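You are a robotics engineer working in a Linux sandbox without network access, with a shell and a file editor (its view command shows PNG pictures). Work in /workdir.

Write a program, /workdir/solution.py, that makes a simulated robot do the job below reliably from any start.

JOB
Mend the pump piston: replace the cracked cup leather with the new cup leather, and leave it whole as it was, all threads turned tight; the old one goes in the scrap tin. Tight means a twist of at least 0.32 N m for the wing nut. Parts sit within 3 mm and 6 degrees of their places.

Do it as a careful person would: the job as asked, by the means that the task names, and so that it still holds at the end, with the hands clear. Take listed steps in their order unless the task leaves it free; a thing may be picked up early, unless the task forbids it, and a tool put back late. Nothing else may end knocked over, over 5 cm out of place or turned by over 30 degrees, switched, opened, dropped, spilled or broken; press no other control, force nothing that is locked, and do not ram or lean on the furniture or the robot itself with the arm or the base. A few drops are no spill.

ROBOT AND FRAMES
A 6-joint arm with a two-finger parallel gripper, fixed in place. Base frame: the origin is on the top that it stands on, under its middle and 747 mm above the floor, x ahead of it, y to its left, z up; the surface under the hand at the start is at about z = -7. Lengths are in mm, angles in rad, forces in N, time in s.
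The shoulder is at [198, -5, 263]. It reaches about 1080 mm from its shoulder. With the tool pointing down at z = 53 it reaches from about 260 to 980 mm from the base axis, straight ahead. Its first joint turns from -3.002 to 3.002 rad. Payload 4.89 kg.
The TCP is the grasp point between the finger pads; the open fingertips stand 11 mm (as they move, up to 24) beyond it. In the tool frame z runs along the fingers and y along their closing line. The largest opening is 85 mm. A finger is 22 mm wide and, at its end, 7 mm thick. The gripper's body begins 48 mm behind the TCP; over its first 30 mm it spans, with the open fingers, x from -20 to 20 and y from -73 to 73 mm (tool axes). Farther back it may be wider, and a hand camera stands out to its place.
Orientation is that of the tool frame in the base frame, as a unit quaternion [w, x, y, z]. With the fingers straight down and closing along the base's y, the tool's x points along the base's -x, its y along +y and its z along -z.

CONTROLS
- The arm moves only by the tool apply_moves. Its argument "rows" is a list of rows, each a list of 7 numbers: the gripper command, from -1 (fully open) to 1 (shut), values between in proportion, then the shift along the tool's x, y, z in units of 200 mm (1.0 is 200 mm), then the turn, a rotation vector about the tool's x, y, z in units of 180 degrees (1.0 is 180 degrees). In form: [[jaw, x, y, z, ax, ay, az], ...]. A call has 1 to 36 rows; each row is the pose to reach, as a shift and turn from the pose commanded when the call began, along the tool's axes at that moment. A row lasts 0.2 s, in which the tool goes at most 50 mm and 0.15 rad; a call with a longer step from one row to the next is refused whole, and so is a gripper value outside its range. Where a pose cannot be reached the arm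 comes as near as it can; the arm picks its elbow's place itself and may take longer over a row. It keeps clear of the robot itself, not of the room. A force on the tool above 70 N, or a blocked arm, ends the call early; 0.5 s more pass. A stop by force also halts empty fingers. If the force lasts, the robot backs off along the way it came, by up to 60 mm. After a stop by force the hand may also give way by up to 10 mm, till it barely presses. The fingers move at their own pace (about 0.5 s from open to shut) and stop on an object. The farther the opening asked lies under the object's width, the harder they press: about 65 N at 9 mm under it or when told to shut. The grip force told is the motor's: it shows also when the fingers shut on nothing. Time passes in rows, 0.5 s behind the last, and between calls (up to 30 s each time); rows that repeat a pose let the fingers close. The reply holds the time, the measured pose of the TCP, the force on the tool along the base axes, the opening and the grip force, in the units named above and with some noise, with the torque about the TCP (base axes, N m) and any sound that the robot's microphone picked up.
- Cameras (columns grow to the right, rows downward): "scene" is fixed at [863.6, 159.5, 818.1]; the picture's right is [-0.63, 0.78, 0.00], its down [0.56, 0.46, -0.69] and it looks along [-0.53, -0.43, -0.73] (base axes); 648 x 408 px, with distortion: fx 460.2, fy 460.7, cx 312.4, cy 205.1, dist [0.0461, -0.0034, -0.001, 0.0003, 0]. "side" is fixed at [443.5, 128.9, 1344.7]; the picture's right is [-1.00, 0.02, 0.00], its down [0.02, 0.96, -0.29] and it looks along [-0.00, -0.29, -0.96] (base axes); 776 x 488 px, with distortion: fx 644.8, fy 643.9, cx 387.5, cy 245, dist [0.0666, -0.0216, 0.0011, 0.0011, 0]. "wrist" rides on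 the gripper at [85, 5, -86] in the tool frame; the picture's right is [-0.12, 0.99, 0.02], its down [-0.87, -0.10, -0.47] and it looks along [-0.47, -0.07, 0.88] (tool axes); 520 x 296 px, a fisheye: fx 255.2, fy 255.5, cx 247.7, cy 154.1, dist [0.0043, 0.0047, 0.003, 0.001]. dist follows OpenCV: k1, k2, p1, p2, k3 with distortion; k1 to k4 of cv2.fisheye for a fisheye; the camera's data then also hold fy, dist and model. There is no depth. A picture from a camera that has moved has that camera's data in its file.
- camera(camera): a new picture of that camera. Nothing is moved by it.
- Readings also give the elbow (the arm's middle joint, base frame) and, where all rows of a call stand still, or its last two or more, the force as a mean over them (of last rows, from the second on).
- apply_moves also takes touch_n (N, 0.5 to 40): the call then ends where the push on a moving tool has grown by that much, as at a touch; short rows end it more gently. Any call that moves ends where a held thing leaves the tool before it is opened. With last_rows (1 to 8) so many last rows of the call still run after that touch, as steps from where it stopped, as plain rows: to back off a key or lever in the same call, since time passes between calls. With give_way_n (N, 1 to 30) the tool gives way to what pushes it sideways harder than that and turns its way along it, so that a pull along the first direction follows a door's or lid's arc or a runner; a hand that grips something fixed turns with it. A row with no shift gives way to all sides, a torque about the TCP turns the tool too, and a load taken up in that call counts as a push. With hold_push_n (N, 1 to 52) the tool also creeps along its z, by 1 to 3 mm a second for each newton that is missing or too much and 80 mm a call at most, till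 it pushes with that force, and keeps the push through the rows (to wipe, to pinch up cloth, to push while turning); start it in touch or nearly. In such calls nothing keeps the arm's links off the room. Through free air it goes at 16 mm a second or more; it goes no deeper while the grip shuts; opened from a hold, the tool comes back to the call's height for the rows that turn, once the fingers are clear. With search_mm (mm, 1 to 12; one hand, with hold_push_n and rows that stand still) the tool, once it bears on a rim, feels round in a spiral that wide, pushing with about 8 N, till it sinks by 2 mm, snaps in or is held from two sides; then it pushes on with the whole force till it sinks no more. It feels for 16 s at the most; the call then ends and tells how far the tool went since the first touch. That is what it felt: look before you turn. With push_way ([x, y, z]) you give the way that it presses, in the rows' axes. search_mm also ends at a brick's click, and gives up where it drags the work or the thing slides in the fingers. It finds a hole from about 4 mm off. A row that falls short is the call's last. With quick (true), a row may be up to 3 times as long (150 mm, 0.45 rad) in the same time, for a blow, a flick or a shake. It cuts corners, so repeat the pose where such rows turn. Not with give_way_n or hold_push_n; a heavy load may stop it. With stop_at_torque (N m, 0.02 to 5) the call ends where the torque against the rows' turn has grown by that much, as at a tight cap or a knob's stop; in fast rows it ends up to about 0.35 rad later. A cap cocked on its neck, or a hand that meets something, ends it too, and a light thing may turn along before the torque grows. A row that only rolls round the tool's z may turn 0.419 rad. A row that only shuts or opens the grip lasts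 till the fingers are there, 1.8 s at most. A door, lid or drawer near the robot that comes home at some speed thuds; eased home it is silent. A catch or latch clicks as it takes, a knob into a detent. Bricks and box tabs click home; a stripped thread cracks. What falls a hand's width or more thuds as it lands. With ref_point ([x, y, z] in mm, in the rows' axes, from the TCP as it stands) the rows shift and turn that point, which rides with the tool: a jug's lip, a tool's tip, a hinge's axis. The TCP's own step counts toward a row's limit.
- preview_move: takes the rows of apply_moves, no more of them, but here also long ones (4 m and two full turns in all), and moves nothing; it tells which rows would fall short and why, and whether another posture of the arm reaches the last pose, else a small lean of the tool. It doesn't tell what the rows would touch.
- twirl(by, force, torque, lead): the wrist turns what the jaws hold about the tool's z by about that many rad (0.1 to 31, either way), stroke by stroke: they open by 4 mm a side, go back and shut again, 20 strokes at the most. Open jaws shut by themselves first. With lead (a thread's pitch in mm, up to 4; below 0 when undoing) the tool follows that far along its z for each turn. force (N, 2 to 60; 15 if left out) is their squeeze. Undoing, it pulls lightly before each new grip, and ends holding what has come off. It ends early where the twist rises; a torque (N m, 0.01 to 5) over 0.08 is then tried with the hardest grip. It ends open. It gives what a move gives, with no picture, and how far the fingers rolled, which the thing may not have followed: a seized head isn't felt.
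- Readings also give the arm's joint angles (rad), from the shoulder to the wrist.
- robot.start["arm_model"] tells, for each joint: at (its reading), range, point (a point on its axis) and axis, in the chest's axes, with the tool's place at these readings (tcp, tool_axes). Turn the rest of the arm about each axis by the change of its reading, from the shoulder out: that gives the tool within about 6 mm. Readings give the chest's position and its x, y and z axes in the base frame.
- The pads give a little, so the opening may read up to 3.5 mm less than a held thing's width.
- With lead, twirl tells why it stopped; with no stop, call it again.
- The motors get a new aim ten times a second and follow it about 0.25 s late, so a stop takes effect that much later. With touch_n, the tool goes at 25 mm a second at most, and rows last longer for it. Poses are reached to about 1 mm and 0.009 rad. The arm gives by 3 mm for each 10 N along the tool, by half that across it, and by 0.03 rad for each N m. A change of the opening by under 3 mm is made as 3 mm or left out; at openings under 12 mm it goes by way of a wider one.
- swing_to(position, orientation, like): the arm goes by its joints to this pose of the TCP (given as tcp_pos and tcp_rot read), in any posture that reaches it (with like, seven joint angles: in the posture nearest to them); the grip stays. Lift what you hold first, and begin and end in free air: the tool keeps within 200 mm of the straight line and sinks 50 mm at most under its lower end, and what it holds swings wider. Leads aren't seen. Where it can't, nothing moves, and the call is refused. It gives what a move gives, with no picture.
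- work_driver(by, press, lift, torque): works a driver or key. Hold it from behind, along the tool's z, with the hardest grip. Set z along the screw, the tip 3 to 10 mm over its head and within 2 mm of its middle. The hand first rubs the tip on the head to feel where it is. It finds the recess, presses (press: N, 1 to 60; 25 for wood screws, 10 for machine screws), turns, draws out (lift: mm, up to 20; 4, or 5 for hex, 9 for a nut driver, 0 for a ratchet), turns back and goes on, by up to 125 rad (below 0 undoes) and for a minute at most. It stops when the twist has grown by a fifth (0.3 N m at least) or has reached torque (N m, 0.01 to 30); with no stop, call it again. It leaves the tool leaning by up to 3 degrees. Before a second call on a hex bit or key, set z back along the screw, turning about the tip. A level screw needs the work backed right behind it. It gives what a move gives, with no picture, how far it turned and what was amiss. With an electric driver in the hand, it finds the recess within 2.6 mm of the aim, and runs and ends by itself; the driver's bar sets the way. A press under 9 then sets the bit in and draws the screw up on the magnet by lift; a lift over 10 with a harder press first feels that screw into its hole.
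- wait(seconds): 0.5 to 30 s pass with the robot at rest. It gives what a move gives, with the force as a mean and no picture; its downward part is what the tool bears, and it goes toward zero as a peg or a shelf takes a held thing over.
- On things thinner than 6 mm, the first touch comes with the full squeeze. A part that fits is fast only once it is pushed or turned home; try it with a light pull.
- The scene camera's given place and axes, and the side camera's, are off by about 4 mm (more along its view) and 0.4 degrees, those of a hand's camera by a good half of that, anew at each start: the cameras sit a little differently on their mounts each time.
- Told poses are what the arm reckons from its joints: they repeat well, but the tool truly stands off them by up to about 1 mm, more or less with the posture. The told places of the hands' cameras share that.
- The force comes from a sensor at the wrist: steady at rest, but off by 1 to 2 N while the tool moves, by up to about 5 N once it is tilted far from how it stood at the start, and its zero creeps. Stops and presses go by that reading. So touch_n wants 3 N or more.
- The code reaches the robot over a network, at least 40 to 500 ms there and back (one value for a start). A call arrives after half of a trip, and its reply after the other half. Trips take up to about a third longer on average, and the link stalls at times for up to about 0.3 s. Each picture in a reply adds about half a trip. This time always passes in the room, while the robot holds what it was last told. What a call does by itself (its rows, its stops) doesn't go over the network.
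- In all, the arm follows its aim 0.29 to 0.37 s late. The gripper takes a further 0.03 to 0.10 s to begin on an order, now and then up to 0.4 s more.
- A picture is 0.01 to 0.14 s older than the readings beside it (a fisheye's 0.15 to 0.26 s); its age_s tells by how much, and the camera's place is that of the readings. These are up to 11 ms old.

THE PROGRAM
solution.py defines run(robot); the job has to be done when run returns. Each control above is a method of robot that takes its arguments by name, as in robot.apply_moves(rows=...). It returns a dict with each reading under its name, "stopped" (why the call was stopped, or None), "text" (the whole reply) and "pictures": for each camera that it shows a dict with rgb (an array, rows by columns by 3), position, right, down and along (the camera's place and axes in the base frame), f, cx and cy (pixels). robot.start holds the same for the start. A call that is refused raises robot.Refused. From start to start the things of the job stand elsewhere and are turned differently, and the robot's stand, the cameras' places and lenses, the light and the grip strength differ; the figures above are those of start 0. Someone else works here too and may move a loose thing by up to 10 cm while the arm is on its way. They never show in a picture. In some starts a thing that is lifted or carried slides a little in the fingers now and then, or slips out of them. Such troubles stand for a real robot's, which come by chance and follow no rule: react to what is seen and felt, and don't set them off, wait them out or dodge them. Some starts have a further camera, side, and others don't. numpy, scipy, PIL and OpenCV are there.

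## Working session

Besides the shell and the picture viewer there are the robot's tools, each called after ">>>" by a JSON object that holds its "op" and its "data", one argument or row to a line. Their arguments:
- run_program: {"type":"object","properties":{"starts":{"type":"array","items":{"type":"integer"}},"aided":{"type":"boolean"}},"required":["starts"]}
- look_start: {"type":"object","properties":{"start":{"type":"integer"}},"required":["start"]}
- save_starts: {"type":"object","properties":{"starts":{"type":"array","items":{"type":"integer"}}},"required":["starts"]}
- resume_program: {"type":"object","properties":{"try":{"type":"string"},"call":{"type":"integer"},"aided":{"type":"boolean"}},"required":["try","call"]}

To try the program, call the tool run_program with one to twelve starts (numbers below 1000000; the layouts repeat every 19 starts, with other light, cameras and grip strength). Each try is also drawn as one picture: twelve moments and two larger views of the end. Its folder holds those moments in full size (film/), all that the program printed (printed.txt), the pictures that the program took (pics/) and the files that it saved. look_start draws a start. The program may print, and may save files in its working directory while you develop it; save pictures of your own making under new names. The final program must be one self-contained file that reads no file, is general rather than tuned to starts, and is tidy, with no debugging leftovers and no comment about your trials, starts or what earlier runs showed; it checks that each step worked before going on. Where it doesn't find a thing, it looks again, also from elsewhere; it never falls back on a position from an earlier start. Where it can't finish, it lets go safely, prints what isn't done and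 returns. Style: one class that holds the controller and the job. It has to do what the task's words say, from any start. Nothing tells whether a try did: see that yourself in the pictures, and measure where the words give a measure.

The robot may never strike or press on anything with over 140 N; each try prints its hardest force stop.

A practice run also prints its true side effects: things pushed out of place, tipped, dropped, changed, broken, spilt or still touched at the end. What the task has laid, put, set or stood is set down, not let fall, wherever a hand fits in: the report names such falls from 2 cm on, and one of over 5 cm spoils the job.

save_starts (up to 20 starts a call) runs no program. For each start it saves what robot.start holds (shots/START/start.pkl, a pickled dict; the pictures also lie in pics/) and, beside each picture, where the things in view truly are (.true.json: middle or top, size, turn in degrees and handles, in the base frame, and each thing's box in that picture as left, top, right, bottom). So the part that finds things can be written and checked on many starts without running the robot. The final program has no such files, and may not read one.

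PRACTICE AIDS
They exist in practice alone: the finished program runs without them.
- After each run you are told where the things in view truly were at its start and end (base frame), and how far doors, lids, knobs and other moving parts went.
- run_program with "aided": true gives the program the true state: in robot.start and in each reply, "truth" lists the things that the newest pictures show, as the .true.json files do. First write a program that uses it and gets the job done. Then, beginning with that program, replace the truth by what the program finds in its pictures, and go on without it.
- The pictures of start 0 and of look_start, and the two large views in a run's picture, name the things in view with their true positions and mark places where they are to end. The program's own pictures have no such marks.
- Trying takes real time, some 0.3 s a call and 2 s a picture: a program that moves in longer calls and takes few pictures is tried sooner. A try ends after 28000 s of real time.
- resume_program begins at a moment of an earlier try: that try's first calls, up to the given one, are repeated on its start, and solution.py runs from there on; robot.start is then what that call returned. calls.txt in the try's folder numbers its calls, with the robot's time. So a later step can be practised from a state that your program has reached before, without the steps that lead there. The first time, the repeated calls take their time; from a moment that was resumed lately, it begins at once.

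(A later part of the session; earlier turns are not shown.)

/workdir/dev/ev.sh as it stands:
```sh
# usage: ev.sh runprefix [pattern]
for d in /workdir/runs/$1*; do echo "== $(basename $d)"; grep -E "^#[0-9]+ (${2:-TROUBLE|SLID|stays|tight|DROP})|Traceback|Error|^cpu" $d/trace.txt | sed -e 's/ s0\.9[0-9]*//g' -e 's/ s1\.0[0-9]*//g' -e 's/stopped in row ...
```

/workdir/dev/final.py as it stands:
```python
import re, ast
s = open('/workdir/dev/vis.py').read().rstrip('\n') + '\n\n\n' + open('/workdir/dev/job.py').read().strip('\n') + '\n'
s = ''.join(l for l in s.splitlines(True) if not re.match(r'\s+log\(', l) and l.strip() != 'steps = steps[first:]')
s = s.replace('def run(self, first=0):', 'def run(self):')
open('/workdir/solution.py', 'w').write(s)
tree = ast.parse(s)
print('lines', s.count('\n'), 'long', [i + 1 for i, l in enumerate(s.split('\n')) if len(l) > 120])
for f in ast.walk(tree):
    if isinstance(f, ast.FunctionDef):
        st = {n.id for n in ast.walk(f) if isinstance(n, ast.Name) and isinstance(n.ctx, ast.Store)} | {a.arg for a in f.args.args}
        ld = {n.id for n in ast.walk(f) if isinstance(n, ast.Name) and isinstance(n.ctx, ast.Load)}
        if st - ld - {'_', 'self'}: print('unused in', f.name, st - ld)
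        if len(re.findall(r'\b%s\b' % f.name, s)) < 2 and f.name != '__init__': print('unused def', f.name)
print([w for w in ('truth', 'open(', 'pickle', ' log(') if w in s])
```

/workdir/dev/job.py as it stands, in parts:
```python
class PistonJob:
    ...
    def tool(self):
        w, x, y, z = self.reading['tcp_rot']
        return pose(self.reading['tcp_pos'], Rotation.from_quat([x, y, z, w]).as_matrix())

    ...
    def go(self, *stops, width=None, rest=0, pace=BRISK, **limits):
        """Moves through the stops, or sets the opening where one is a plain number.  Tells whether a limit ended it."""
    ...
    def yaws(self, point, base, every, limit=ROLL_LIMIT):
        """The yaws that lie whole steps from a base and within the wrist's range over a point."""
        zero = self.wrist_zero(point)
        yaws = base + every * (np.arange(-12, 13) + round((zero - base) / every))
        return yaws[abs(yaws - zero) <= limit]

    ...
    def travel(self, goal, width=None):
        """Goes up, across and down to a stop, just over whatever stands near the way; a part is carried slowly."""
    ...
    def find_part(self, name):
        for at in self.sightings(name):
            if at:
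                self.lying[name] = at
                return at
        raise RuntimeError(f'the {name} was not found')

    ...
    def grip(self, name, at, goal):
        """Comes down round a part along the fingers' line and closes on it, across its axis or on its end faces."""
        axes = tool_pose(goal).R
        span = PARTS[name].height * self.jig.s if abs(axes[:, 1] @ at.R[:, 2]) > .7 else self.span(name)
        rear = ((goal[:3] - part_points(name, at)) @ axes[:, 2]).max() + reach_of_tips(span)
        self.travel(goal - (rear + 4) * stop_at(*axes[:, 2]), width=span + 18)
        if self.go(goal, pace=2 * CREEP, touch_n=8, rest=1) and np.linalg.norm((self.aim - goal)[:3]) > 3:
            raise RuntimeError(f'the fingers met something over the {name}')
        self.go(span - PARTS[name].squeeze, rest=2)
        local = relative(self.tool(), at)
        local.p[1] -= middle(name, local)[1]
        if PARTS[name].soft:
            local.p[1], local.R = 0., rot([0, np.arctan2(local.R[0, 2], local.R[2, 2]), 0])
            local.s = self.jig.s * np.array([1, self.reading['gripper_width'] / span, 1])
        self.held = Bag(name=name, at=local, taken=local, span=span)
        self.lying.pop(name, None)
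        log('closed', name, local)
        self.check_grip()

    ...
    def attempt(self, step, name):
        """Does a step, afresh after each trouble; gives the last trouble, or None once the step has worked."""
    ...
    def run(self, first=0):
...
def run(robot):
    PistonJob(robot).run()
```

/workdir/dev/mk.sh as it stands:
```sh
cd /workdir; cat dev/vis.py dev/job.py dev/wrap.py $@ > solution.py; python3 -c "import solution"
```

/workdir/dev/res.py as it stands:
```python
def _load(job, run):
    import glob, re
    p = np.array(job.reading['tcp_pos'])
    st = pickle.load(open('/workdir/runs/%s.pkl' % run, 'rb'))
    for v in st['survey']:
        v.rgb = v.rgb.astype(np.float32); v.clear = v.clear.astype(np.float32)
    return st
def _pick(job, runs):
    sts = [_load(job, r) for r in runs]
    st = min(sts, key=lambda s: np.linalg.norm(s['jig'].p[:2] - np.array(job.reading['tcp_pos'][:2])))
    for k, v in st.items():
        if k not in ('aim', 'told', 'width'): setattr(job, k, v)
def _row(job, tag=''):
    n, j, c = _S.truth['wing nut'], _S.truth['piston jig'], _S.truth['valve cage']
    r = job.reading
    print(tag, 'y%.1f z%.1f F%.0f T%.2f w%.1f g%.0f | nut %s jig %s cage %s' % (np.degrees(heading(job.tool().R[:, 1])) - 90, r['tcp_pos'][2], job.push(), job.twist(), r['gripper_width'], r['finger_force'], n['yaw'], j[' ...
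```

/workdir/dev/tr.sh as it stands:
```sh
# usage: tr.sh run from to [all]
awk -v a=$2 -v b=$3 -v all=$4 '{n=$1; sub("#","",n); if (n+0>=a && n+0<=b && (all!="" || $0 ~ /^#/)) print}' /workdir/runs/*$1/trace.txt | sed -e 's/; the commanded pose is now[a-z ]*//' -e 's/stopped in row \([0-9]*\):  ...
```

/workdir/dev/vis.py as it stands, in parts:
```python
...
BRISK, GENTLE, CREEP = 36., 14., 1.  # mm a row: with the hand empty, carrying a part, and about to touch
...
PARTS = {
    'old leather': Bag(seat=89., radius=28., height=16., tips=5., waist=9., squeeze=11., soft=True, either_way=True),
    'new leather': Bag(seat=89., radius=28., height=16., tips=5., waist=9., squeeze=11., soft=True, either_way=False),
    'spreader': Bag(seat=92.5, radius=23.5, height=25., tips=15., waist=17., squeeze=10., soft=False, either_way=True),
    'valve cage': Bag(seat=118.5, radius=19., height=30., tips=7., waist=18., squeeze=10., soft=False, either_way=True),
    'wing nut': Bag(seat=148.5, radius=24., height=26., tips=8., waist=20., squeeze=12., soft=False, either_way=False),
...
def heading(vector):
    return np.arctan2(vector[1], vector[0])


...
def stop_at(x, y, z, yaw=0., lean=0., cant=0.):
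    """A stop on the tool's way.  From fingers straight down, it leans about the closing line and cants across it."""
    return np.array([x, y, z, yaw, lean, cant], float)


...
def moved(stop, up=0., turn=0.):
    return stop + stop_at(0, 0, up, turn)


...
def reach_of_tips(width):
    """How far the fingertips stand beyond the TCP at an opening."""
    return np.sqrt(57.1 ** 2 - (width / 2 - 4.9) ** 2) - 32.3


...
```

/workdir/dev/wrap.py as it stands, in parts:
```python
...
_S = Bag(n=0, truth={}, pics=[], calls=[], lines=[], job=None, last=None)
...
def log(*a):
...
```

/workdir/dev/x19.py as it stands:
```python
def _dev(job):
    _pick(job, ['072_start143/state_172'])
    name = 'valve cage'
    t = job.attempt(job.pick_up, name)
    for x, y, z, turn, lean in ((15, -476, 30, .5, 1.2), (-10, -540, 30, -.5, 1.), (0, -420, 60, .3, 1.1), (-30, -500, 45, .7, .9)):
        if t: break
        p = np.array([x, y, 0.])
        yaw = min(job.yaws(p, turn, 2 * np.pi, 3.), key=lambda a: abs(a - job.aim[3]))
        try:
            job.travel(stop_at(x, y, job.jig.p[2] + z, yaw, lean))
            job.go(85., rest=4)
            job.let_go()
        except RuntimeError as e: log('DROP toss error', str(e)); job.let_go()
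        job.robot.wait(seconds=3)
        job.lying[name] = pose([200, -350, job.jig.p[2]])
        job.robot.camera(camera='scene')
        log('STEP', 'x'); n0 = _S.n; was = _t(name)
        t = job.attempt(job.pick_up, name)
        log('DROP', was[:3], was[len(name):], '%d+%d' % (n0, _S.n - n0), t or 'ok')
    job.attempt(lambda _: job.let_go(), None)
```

View /workdir/my/m1037b.png

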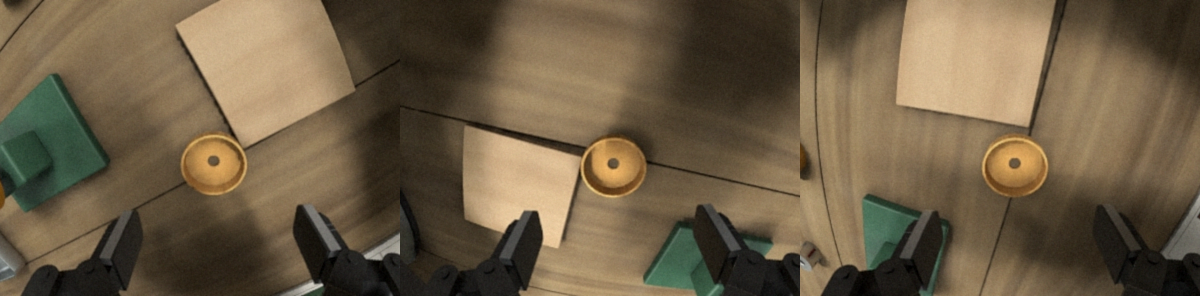

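```bash
cd /workdir; cp dev/job.py dev/job_v8.py; cp dev/vis.py dev/vis_v8.py; python3 - <<'E'
j=open('dev/job.py').read()
def rep(s,a,b):
    assert s.count(a)==1,(s.count(a),a); return s.replace(a,b)
j=rep(j,'''        """Comes down round a part along the fingers' line and closes on it, across its axis or on its end faces."""
''','''        """Comes down round a part along the fingers' line and closes on it, across its axis or on its end faces.

        The fingertips advance as they shut, so over the bench they first feel how much room there is under them.
        """
''')
j=rep(j,'''        self.travel(goal - (rear + 4) * stop_at(*axes[:, 2]), width=span + 18)
        if self.go(goal, pace=2 * CREEP, touch_n=8, rest=1) and np.linalg.norm((self.aim - goal)[:3]) > 3:
            raise RuntimeError(f'the fingers met something over the {name}')
        self.go(span - PARTS[name].squeeze, rest=2)
''','''        ahead, on_rod = stop_at(*axes[:, 2]), name in self.stack
        advance = 0. if on_rod else reach_of_tips(span - 6) - reach_of_tips(span + 18) + .8
        self.travel(goal - (rear + 4) * ahead, width=span + 18)
        self.go(goal + advance * ahead, pace=2 * CREEP, touch_n=8 if on_rod else 5, rest=2)
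        short = max(0., advance + (goal[:3] - self.tool().p) @ ahead[:3])
        log('short', name, short)
        if short > (3 if on_rod else 6.5):
            raise RuntimeError(f'the fingers met something over the {name}')
        self.go(*[goal - short * ahead] * 3, span - PARTS[name].squeeze, rest=2)
''')
open('dev/job.py','w').write(j)
n=[l for l in open('runs/080_start1037/trace.txt') if 'STEP 6' in l][0].split()[0][1:]; print(n)
open('dev/x20.py','w').write('''def _dev(job):
    _pick(job, ['080_start1037/state_%s'])
    name = 'new leather'
    old = job.awkwardness
    job.find_part(name)
    d = heading(np.array(_S.truth['spares board']['centre']) - _S.truth['cup leather']['centre'])
    job.go(moved(job.aim, turn=min(job.yaws(job.aim, d + np.pi / 2, np.pi) - job.aim[3], key=abs)))
    job.find_part = lambda n: (vars(job).pop('find_part'), job.lying[n])[1]
    job.awkwardness = lambda stop: 1000 * abs(np.cos(stop[3] - d)) + old(stop)
    job.attempt(job.refit, name)
    del job.awkwardness
    job.run(7)
''' % n)
E
sh dev/mk.sh dev/res.py dev/x20.py; grep -h -A1 " grip r[0-9]* " runs/072*/trace.txt | grep -c stopped
```

```text
159
0
```

```bash
cd /workdir; python3 - <<'E'
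j=open('dev/job.py').read()
def rep(s,a,b):
    assert s.count(a)==1,(s.count(a),a); return s.replace(a,b)
j=rep(j,'''        self.go(goal + advance * ahead, pace=2 * CREEP, touch_n=8 if on_rod else 5, rest=2)
        short = max(0., advance + (goal[:3] - self.tool().p) @ ahead[:3])
''','''        touched = self.go(goal + advance * ahead, pace=2 * CREEP, touch_n=8 if on_rod else 5, rest=2)
        short = advance + (goal[:3] - self.tool().p) @ ahead[:3] if touched else 0.
''')
open('dev/job.py','w').write(j)
E
sh dev/mk.sh dev/res.py dev/x20.py
```

```text
(no output)
```

>>> {"op": "resume_program", "data": {
  "try": "080_start1037",
  "call": 159,
  "aided": true
}}

```text
start 1037: the program ran to its end; ended at 871 s after 235 calls; force stops 0; side effects: none; picture: runs/084_start1037/film.png
truly, at the start (base frame, mm): piston jig middle [412.0, -277.0, 67.0], turned -45.0 degrees; piston plate middle [412.0, -277.0, 71.0], turned -45.0 degrees; cup leather middle [364.0, -104.0, -1.0], turned 84.0 degrees; brass spreader middle [412.0, -277.0, 91.0], turned -45.0 degrees; valve cage middle [412.0, -277.0, 118.0], turned -45.0 degrees; wing nut middle [412.0, -277.0, 145.0], turned -45.0 degrees; cracked cup leather middle [412.0, -277.0, 83.0], turned -45.0 degrees; scrap tin top [618.0, -407.0, -4.0], turned -42.0 degrees; frog game leaflet middle [480.0, 214.0, 123.0], turned -41.0 degrees
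truly, at the end (base frame, mm): piston jig middle [409.0, -277.0, 67.0], turned -48.0 degrees; piston plate middle [410.0, -277.0, 71.0], turned -48.0 degrees; cup leather middle [410.0, -277.0, 83.0], turned -69.0 degrees; brass spreader middle [409.0, -276.0, 91.0], turned 100.0 degrees; valve cage middle [409.0, -277.0, 118.0], turned -77.0 degrees; wing nut middle [409.0, -277.0, 144.0], turned 174.0 degrees; cracked cup leather middle [617.0, -409.0, 3.0], turned 16.0 degrees; scrap tin top [618.0, -407.0, -4.0], turned -42.0 degrees; spares board middle [267.0, -87.0, -4.0], turned -44.0 degrees; scrap tin middle [618.0, -407.0, 7.0], turned -42.0 degrees
```

```bash
cd /workdir; cp dev/final_v3.py solution.py; W=150 sh dev/tr.sh 084_start1037 4 14 all; W=130 sh dev/ev.sh 084 "TROUBLE|SLID|short|slid"
```

```text
#4 see part new leather <[363.6 -103.7 -8.12] y134.9 t0.7 sc0.87> 0.85 False [0.39 0.38] | new leather [364 -104] z-8 y84 t0
   5 t371 _dev r3 p[364.3 -104.3 85.6] y80.2 j-2.16 F[0.80 -0.30 0.90] T[0.05 0.11 0.00] w85.0 g0  
#5 grip new leather [363.6 -103.7 17.8 1.40 0.00 0.00] 0.00 0.00 | new leather [364 -104] z-8 y84 t0
   6 t374 travel r7 p[363.3 -104.8 30.8] y80.0 j-2.16 F[0.00 -0.60 0.40] T[0.12 0.00 0.01] w71.4 g0  
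   7 t376 grip r13 p[363.4 -105.1 16.1] y80.2 j-2.16 F[1.30 -1.30 1.10] T[0.12 0.18 0.02] w71.4 g0 stopped in row 11: the force on the tool changed b 
#7 short new leather 4.91 | new leather [364 -104] z-8 y84 t0
   8 t380 grip r6 p[363.2 -104.7 23.3] y80.2 j-2.16 F[0.58 -0.30 2.50] T[0.04 0.10 0.00] w48.8 g45  
#8 closed new leather <[-1.20 0.00 31.4] y180.0 t179.7> | new leather [364 -104] z-8 y84 t0
   9 t381 pick_up r4 p[362.7 -104.2 67.5] y80.2 j-2.16 F[0.70 -1.10 0.10] T[0.17 0.11 -0.01] w48.8 g44  
   10 t387 travel r26 p[410.4 -274.5 188.6] y-69.9 j0.25 F[0.60 -0.60 0.80] T[0.10 0.09 0.02] w48.8 g44  
#11 held new leather <[-0.38 0.00 31.3] y-180.0 t179.4> 0.52 [0.83 0.00 -0.07] | new leather [411 -276] z157 y-66 t0
#11 over rod 0.66 [0.34 0.45 0.00]
   12 t389 put_on r1 p[410.6 -275.6 186.7] y-69.9 j0.25 F[1.00 -0.80 0.80] T[0.12 0.14 0.01] w48.8 g44  
   13 t391 put_on r4 p[410.7 -275.7 178.7] y-69.9 j0.25 F[0.89 -0.73 0.73] T[0.12 0.08 0.00] w48.8 g44  
   14 t394 feel_down r12 p[410.5 -275.0 167.0] y-69.9 j0.25 F[1.00 -0.30 0.90] T[0.06 0.15 0.02] w48.8 g44  
== 084_start1037
#7 short new leather 4.91 | new leather [364 -104] z-8 y84 t0
#15 slid new leather 0.00 0.00 -67.6 -0.17 | new leather [411 -277] z75 y-66 t0
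#27 short spreader 0.00 | spreader [523 -520] z-8 y15 t0
#35 slid spreader 0.00 0.00 -63.9 0.20 | spreader [410 -276] z79 y104 t0
#46 short valve cage 0.00 | valve cage [242 -327] z-8 y-73 t0
#54 slid valve cage 0.00 0.00 -39.6 -0.16 | valve cage [410 -277] z104 y-73 t0
#65 short wing nut 0.00 | wing nut [472 -441] z-8 y-85 t0
#98 short wing nut 0.00 | wing nut [410 -276] z140 y63 t0
cpu 12
```

```bash
cd /workdir; grep -n "touched = self.go(goal + advance" dev/job.py; python3 dev/final.py; cp solution.py dev/final_v4.py; diff dev/final_v3.py dev/final_v4.py
```

```text
488:        touched = self.go(goal + advance * ahead, pace=2 * CREEP, touch_n=8 if on_rod else 5, rest=2)
lines 1444 long []
[]
1006c1006,1009
<         """Comes down round a part along the fingers' line and closes on it, across its axis or on its end faces."""
---
>         """Comes down round a part along the fingers' line and closes on it, across its axis or on its end faces.
> 
>         The fingertips advance as they shut, so over the bench they first feel how much room there is under them.
>         """
1010,1011c1013,1018
<         self.travel(goal - (rear + 4) * stop_at(*axes[:, 2]), width=span + 18)
<         if self.go(goal, pace=2 * CREEP, touch_n=8, rest=1) and np.linalg.norm((self.aim - goal)[:3]) > 3:
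---
>         ahead, on_rod = stop_at(*axes[:, 2]), name in self.stack
>         advance = 0. if on_rod else reach_of_tips(span - 6) - reach_of_tips(span + 18) + .8
>         self.travel(goal - (rear + 4) * ahead, width=span + 18)
>         touched = self.go(goal + advance * ahead, pace=2 * CREEP, touch_n=8 if on_rod else 5, rest=2)
>         short = advance + (goal[:3] - self.tool().p) @ ahead[:3] if touched else 0.
>         if short > (3 if on_rod else 6.5):
1013c1020
<         self.go(span - PARTS[name].squeeze, rest=2)
---
>         self.go(*[goal - short * ahead] * 3, span - PARTS[name].squeeze, rest=2)
```

>>> {"op": "run_program", "data": {
  "starts": [1046,1047,1048,1049,1050,1051,1052,1053,1054,1056]
}}

```text
start 1046: the program ran to its end; ended at 469 s after 232 calls; force stops 0; side effects: none; picture: runs/085_start1046/film.png
truly, at the start (base frame, mm): piston jig middle [414.0, -192.0, 68.0], turned -69.0 degrees; piston plate middle [414.0, -192.0, 71.0], turned -69.0 degrees; cup leather middle [329.0, 123.0, 8.0], turned 133.0 degrees; brass spreader middle [414.0, -192.0, 93.0], turned -69.0 degrees; valve cage middle [414.0, -192.0, 120.0], turned -69.0 degrees; wing nut middle [414.0, -192.0, 147.0], turned -69.0 degrees; cracked cup leather middle [414.0, -192.0, 84.0], turned -69.0 degrees; scrap tin top [643.0, -302.0, -5.0], turned -70.0 degrees
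truly, at the end (base frame, mm): piston jig middle [414.0, -191.0, 68.0], turned -69.0 degrees; piston plate middle [414.0, -191.0, 71.0], turned -69.0 degrees; cup leather middle [329.0, 123.0, 8.0], turned 133.0 degrees; brass spreader middle [459.0, -22.0, 4.0], turned -69.0 degrees; valve cage middle [544.0, -72.0, 6.0], turned -39.0 degrees; wing nut middle [474.0, -357.0, 4.0], turned 104.0 degrees; cracked cup leather middle [643.0, -300.0, 3.0], turned 56.0 degrees; scrap tin top [644.0, -302.0, -5.0], turned -70.0 degrees; spares board middle [333.0, 86.0, -4.0], turned -41.0 degrees; frog game leaflet middle [547.0, 302.0, 122.0], turned -48.0 degrees
Stopped: the arm fell short. Not done: put the new leather on; put the spreader on; put the valve cage on; put the wing nut on; tighten the wing nut.

start 1047: the program ran to its end; ended at 773 s after 346 calls; force stops 0; side effects: none; picture: runs/085_start1047/film.png
truly, at the start (base frame, mm): piston jig middle [519.0, -301.0, 75.0], turned -137.0 degrees; piston plate middle [519.0, -301.0, 78.0], turned -137.0 degrees; cup leather middle [667.0, -183.0, 15.0], turned -128.0 degrees; brass spreader middle [519.0, -301.0, 100.0], turned -137.0 degrees; valve cage middle [519.0, -301.0, 127.0], turned -137.0 degrees; wing nut middle [519.0, -301.0, 155.0], turned -137.0 degrees; cracked cup leather middle [519.0, -301.0, 91.0], turned -137.0 degrees; scrap tin top [253.0, -238.0, 2.0], turned -163.0 degrees; spares board middle [725.0, -172.0, 2.0], turned 176.0 degrees; scrap tin middle [253.0, -238.0, 13.0], turned -163.0 degrees
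truly, at the end (base frame, mm): piston jig middle [518.0, -301.0, 75.0], turned -137.0 degrees; piston plate middle [518.0, -301.0, 78.0], turned -137.0 degrees; cup leather middle [518.0, -301.0, 91.0], turned -159.0 degrees; brass spreader middle [517.0, -301.0, 100.0], turned -138.0 degrees; valve cage middle [517.0, -301.0, 127.0], turned -137.0 degrees; wing nut middle [518.0, -301.0, 154.0], turned 163.0 degrees; cracked cup leather middle [258.0, -240.0, 10.0], turned -104.0 degrees; scrap tin top [253.0, -238.0, 2.0], turned -163.0 degrees; spares board middle [725.0, -172.0, 2.0], turned 176.0 degrees; scrap tin middle [253.0, -238.0, 13.0], turned -163.0 degrees; frog game leaflet middle [796.0, -551.0, 136.0], turned -177.0 degrees; pump piston leaflet middle [251.0, -568.0, 136.0], turned -176.0 degrees

start 1048: the program ran to its end; ended at 774 s after 347 calls; force stops 0; side effects: none; picture: runs/085_start1048/film.png
truly, at the start (base frame, mm): piston jig middle [230.0, -489.0, 77.0], turned -165.0 degrees; piston plate middle [230.0, -489.0, 81.0], turned -165.0 degrees; cup leather middle [267.0, -243.0, 17.0], turned -55.0 degrees; brass spreader middle [230.0, -489.0, 102.0], turned -165.0 degrees; valve cage middle [230.0, -489.0, 130.0], turned -165.0 degrees; wing nut middle [230.0, -489.0, 157.0], turned -165.0 degrees; cracked cup leather middle [230.0, -489.0, 93.0], turned -165.0 degrees; scrap tin top [223.0, -736.0, 3.0], turned -118.0 degrees; frog game leaflet middle [584.0, -210.0, 130.0], turned -90.0 degrees
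truly, at the end (base frame, mm): piston jig middle [230.0, -488.0, 77.0], turned -165.0 degrees; piston plate middle [231.0, -488.0, 81.0], turned -165.0 degrees; cup leather middle [230.0, -489.0, 93.0], turned -55.0 degrees; brass spreader middle [231.0, -488.0, 102.0], turned 134.0 degrees; valve cage middle [231.0, -488.0, 130.0], turned -135.0 degrees; wing nut middle [230.0, -488.0, 157.0], turned 144.0 degrees; cracked cup leather middle [226.0, -737.0, 11.0], turned -41.0 degrees; scrap tin top [223.0, -736.0, 3.0], turned -118.0 degrees; spares board middle [253.0, -277.0, 4.0], turned -67.0 degrees; scrap tin middle [223.0, -736.0, 15.0], turned -118.0 degrees; pump piston leaflet middle [539.0, -717.0, 130.0], turned -103.0 degrees

start 1049: the program ran to its end; ended at 862 s after 399 calls; force stops 0; side effects: none; picture: runs/085_start1049/film.png
truly, at the start (base frame, mm): piston jig middle [507.0, -274.0, 66.0], turned -154.0 degrees; piston plate middle [507.0, -274.0, 69.0], turned -154.0 degrees; cup leather middle [714.0, -259.0, 9.0], turned -80.0 degrees; brass spreader middle [507.0, -274.0, 90.0], turned -154.0 degrees; valve cage middle [507.0, -274.0, 116.0], turned -154.0 degrees; wing nut middle [507.0, -274.0, 142.0], turned -154.0 degrees; cracked cup leather middle [507.0, -274.0, 81.0], turned -154.0 degrees; scrap tin top [199.0, -295.0, -4.0], turned 171.0 degrees; pump piston leaflet middle [179.0, -556.0, 119.0], turned 179.0 degrees; scrap tin middle [199.0, -295.0, 7.0], turned 171.0 degrees
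truly, at the end (base frame, mm): piston jig middle [504.0, -273.0, 66.0], turned -155.0 degrees; piston plate middle [504.0, -273.0, 69.0], turned -155.0 degrees; cup leather middle [504.0, -273.0, 81.0], turned -112.0 degrees; brass spreader middle [504.0, -272.0, 89.0], turned -152.0 degrees; valve cage middle [504.0, -272.0, 115.0], turned -152.0 degrees; wing nut middle [504.0, -273.0, 141.0], turned -175.0 degrees; cracked cup leather middle [198.0, -298.0, 3.0], turned -149.0 degrees; scrap tin top [199.0, -295.0, -4.0], turned 171.0 degrees; spares board middle [697.0, -214.0, -3.0], turned 162.0 degrees; scrap tin middle [199.0, -295.0, 7.0], turned 171.0 degrees; frog game leaflet middle [776.0, -535.0, 119.0], turned -174.0 degrees

start 1050: the program ran to its end; ended at 818 s after 398 calls; force stops 0; side effects: none; picture: runs/085_start1050/film.png
truly, at the start (base frame, mm): piston jig middle [336.0, -464.0, 69.0], turned -103.0 degrees; piston plate middle [336.0, -464.0, 73.0], turned -103.0 degrees; cup leather middle [309.0, -248.0, 1.0], turned -104.0 degrees; brass spreader middle [336.0, -464.0, 94.0], turned -103.0 degrees; valve cage middle [336.0, -464.0, 121.0], turned -103.0 degrees; wing nut middle [336.0, -464.0, 147.0], turned -103.0 degrees; cracked cup leather middle [336.0, -464.0, 85.0], turned -103.0 degrees; scrap tin top [229.0, -668.0, -3.0], turned -107.0 degrees; scrap tin middle [229.0, -668.0, 7.0], turned -107.0 degrees
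truly, at the end (base frame, mm): piston jig middle [337.0, -466.0, 69.0], turned -106.0 degrees; piston plate middle [337.0, -466.0, 73.0], turned -106.0 degrees; cup leather middle [336.0, -466.0, 85.0], turned -108.0 degrees; brass spreader middle [336.0, -466.0, 94.0], turned -116.0 degrees; valve cage middle [337.0, -466.0, 120.0], turned -78.0 degrees; wing nut middle [337.0, -466.0, 147.0], turned 26.0 degrees; cracked cup leather middle [228.0, -669.0, 4.0], turned 9.0 degrees; scrap tin top [229.0, -669.0, -3.0], turned -107.0 degrees; pump piston leaflet middle [590.0, -596.0, 122.0], turned -93.0 degrees; scrap tin middle [229.0, -669.0, 7.0], turned -107.0 degrees; spares board middle [186.0, -269.0, -2.0], turned -83.0 degrees

start 1051: the program ran to its end; ended at 879 s after 414 calls; force stops 0; side effects: none; picture: runs/085_start1051/film.png
truly, at the start (base frame, mm): piston jig middle [462.0, -394.0, 71.0], turned -159.0 degrees; cup leather middle [636.0, -287.0, 2.0], turned 12.0 degrees; brass spreader middle [462.0, -394.0, 96.0], turned -159.0 degrees; valve cage middle [462.0, -394.0, 123.0], turned -159.0 degrees; wing nut middle [462.0, -394.0, 150.0], turned -159.0 degrees; cracked cup leather middle [462.0, -394.0, 87.0], turned -159.0 degrees; scrap tin top [221.0, -290.0, -2.0], turned 177.0 degrees; pump piston leaflet middle [182.0, -606.0, 135.0], turned 179.0 degrees; scrap tin middle [221.0, -290.0, 9.0], turned 177.0 degrees
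truly, at the end (base frame, mm):

start 1052: the program ran to its end; ended at 861 s after 436 calls; force stops 0; side effects: none; picture: runs/085_start1052/film.png
truly, at the start (base frame, mm): piston jig middle [460.0, -273.0, 69.0], turned -172.0 degrees; piston plate middle [460.0, -273.0, 72.0], turned -172.0 degrees; cup leather middle [713.0, -268.0, 8.0], turned 96.0 degrees; brass spreader middle [460.0, -273.0, 93.0], turned -172.0 degrees; valve cage middle [460.0, -273.0, 119.0], turned -172.0 degrees; wing nut middle [460.0, -273.0, 145.0], turned -172.0 degrees; cracked cup leather middle [460.0, -273.0, 85.0], turned -172.0 degrees; scrap tin top [208.0, -341.0, 0.0], turned 180.0 degrees; pump piston leaflet middle [207.0, -538.0, 119.0], turned 171.0 degrees; scrap tin middle [208.0, -341.0, 11.0], turned 180.0 degrees
truly, at the end (base frame, mm): piston jig middle [460.0, -277.0, 69.0], turned -174.0 degrees; piston plate middle [461.0, -277.0, 72.0], turned -174.0 degrees; cup leather middle [460.0, -277.0, 84.0], turned 85.0 degrees; brass spreader middle [460.0, -277.0, 93.0], turned -114.0 degrees; valve cage middle [460.0, -278.0, 119.0], turned -176.0 degrees; wing nut middle [460.0, -277.0, 145.0], turned 147.0 degrees; cracked cup leather middle [208.0, -340.0, 7.0], turned 34.0 degrees; scrap tin top [208.0, -341.0, 0.0], turned 180.0 degrees; spares board middle [672.0, -358.0, 0.0], turned -159.0 degrees; scrap tin middle [208.0, -341.0, 11.0], turned 180.0 degrees; pump piston leaflet middle [207.0, -538.0, 119.0], turned 171.0 degrees

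start 1053: the program ran to its end; ended at 943 s after 426 calls; force stops 0; side effects: none; picture: runs/085_start1053/film.png
truly, at the start (base frame, mm): piston jig middle [155.0, 515.0, 67.0], turned -137.0 degrees; piston plate middle [155.0, 515.0, 70.0], turned -137.0 degrees; cup leather middle [49.0, 715.0, 8.0], turned -131.0 degrees; brass spreader middle [155.0, 515.0, 91.0], turned -137.0 degrees; valve cage middle [155.0, 515.0, 118.0], turned -137.0 degrees; wing nut middle [155.0, 515.0, 144.0], turned -137.0 degrees; cracked cup leather middle [155.0, 515.0, 83.0], turned -137.0 degrees; scrap tin top [11.0, 335.0, -4.0], turned -96.0 degrees; pump piston leaflet middle [346.0, 137.0, 126.0], turned -82.0 degrees; scrap tin middle [11.0, 335.0, 7.0], turned -96.0 degrees; frog game leaflet middle [424.0, 746.0, 126.0], turned -92.0 degrees
truly, at the end (base frame, mm): piston jig middle [71.0, 566.0, 67.0], turned -134.0 degrees; piston plate middle [71.0, 565.0, 70.0], turned -135.0 degrees; cup leather middle [71.0, 565.0, 83.0], turned -159.0 degrees; brass spreader middle [71.0, 565.0, 91.0], turned -46.0 degrees; valve cage middle [71.0, 565.0, 118.0], turned -72.0 degrees; wing nut middle [71.0, 566.0, 144.0], turned -26.0 degrees; cracked cup leather middle [11.0, 334.0, 3.0], turned -101.0 degrees; scrap tin top [11.0, 335.0, -4.0], turned -96.0 degrees; spares board middle [49.0, 710.0, -4.0], turned -138.0 degrees; scrap tin middle [11.0, 335.0, 7.0], turned -96.0 degrees

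start 1054: the program ran to its end; ended at 969 s after 459 calls; force stops 1, the hardest at 70 N; side effects: none; picture: runs/085_start1054/film.png
truly, at the start (base frame, mm): piston jig middle [500.0, -218.0, 68.0], turned 117.0 degrees; piston plate middle [500.0, -218.0, 71.0], turned 117.0 degrees; cup leather middle [691.0, -174.0, 1.0], turned -41.0 degrees; brass spreader middle [500.0, -218.0, 91.0], turned 117.0 degrees; valve cage middle [500.0, -218.0, 118.0], turned 117.0 degrees; wing nut middle [500.0, -218.0, 144.0], turned 117.0 degrees; cracked cup leather middle [500.0, -218.0, 83.0], turned 117.0 degrees; scrap tin top [289.0, -224.0, -3.0], turned -178.0 degrees
truly, at the end (base frame, mm): piston jig middle [499.0, -215.0, 68.0], turned 116.0 degrees; piston plate middle [500.0, -215.0, 71.0], turned 116.0 degrees; cup leather middle [500.0, -215.0, 83.0], turned -102.0 degrees; brass spreader middle [499.0, -215.0, 91.0], turned 88.0 degrees; valve cage middle [500.0, -215.0, 117.0], turned 177.0 degrees; wing nut middle [499.0, -215.0, 143.0], turned 32.0 degrees; cracked cup leather middle [287.0, -225.0, 5.0], turned 36.0 degrees; scrap tin top [289.0, -224.0, -3.0], turned -178.0 degrees; spares board middle [679.0, -257.0, -2.0], turned 166.0 degrees; scrap tin middle [289.0, -224.0, 8.0], turned -178.0 degrees; pump piston leaflet middle [280.0, -455.0, 131.0], turned -178.0 degrees

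start 1056: the program ran to its end; ended at 946 s after 462 calls; force stops 0; side effects: none; picture: runs/085_start1056/film.png
truly, at the start (base frame, mm): piston jig middle [412.0, -277.0, 67.0], turned -45.0 degrees; piston plate middle [412.0, -277.0, 71.0], turned -45.0 degrees; cup leather middle [366.0, -106.0, -1.0], turned 85.0 degrees; brass spreader middle [412.0, -277.0, 91.0], turned -45.0 degrees; valve cage middle [412.0, -277.0, 118.0], turned -45.0 degrees; wing nut middle [412.0, -277.0, 145.0], turned -45.0 degrees; cracked cup leather middle [412.0, -277.0, 83.0], turned -45.0 degrees; scrap tin top [618.0, -407.0, -4.0], turned -42.0 degrees
truly, at the end (base frame, mm): piston jig middle [413.0, -274.0, 67.0], turned -46.0 degrees; piston plate middle [414.0, -274.0, 71.0], turned -46.0 degrees; cup leather middle [414.0, -275.0, 83.0], turned 84.0 degrees; brass spreader middle [414.0, -275.0, 91.0], turned -54.0 degrees; valve cage middle [414.0, -274.0, 118.0], turned 157.0 degrees; wing nut middle [413.0, -274.0, 144.0], turned 78.0 degrees; cracked cup leather middle [616.0, -409.0, 3.0], turned -51.0 degrees; scrap tin top [618.0, -407.0, -4.0], turned -42.0 degrees; spares board middle [267.0, -87.0, -4.0], turned -44.0 degrees; scrap tin middle [618.0, -407.0, 7.0], turned -42.0 degrees
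```

```bash
cd /workdir && ls dev | head -100 && wc -l solution.py dev/job.py dev/vis.py && ls runs | tail -15 2>/dev/null; ls
```

```text
base.py
cal.pkl
cam.py
coarse.py
data.py
dbg.py
e1.py
e2.py
e3.py
e4.py
e5.py
e6.py
e7.py
e8.py
ev.sh
final.py
final_v1.py
final_v2.py
final_v3.py
final_v4.py
job.py
job_v1.py
job_v2.py
job_v3.py
job_v4.py
job_v5.py
job_v6.py
job_v7.py
job_v8.py
mk.sh
mont.py
peek.py
res.py
shots.py
t1.py
t10.py
t11.py
t12.py
t13.py
t14.py
t15.py
t16.py
t17.py
t18.py
t19.py
t2.py
t20.py
t21.py
t22.py
t23.py
t24.py
t25.py
t26.py
t27.py
t3.py
t4.py
t5.py
t6.py
t7.py
t8.py
t9.py
tools_m.py
tools_ov.py
tr.sh
vis.py
vis_v1.py
vis_v2.py
vis_v3.py
vis_v4.py
vis_v5.py
vis_v6.py
vis_v7.py
vis_v8.py
wrap.py
x1.py
x10.py
x11.py
x12.py
x13.py
x14.py
x15.py
x16.py
x17.py
x18.py
x19.py
x2.py
x20.py
x3.py
x4.py
x5.py
x6.py
x7.py
x8.py
x9.py
  1444 solution.py
   934 dev/job.py
   534 dev/vis.py
  2912 total
080_start1037
081_start1037
082_start1037
083_start1037
084_start1037
085_start1046
085_start1047
085_start1048
085_start1049
085_start1050
085_start1051
085_start1052
085_start1053
085_start1054
085_start1056
dev
my
pics
runs
shots
solution.py
start0
```

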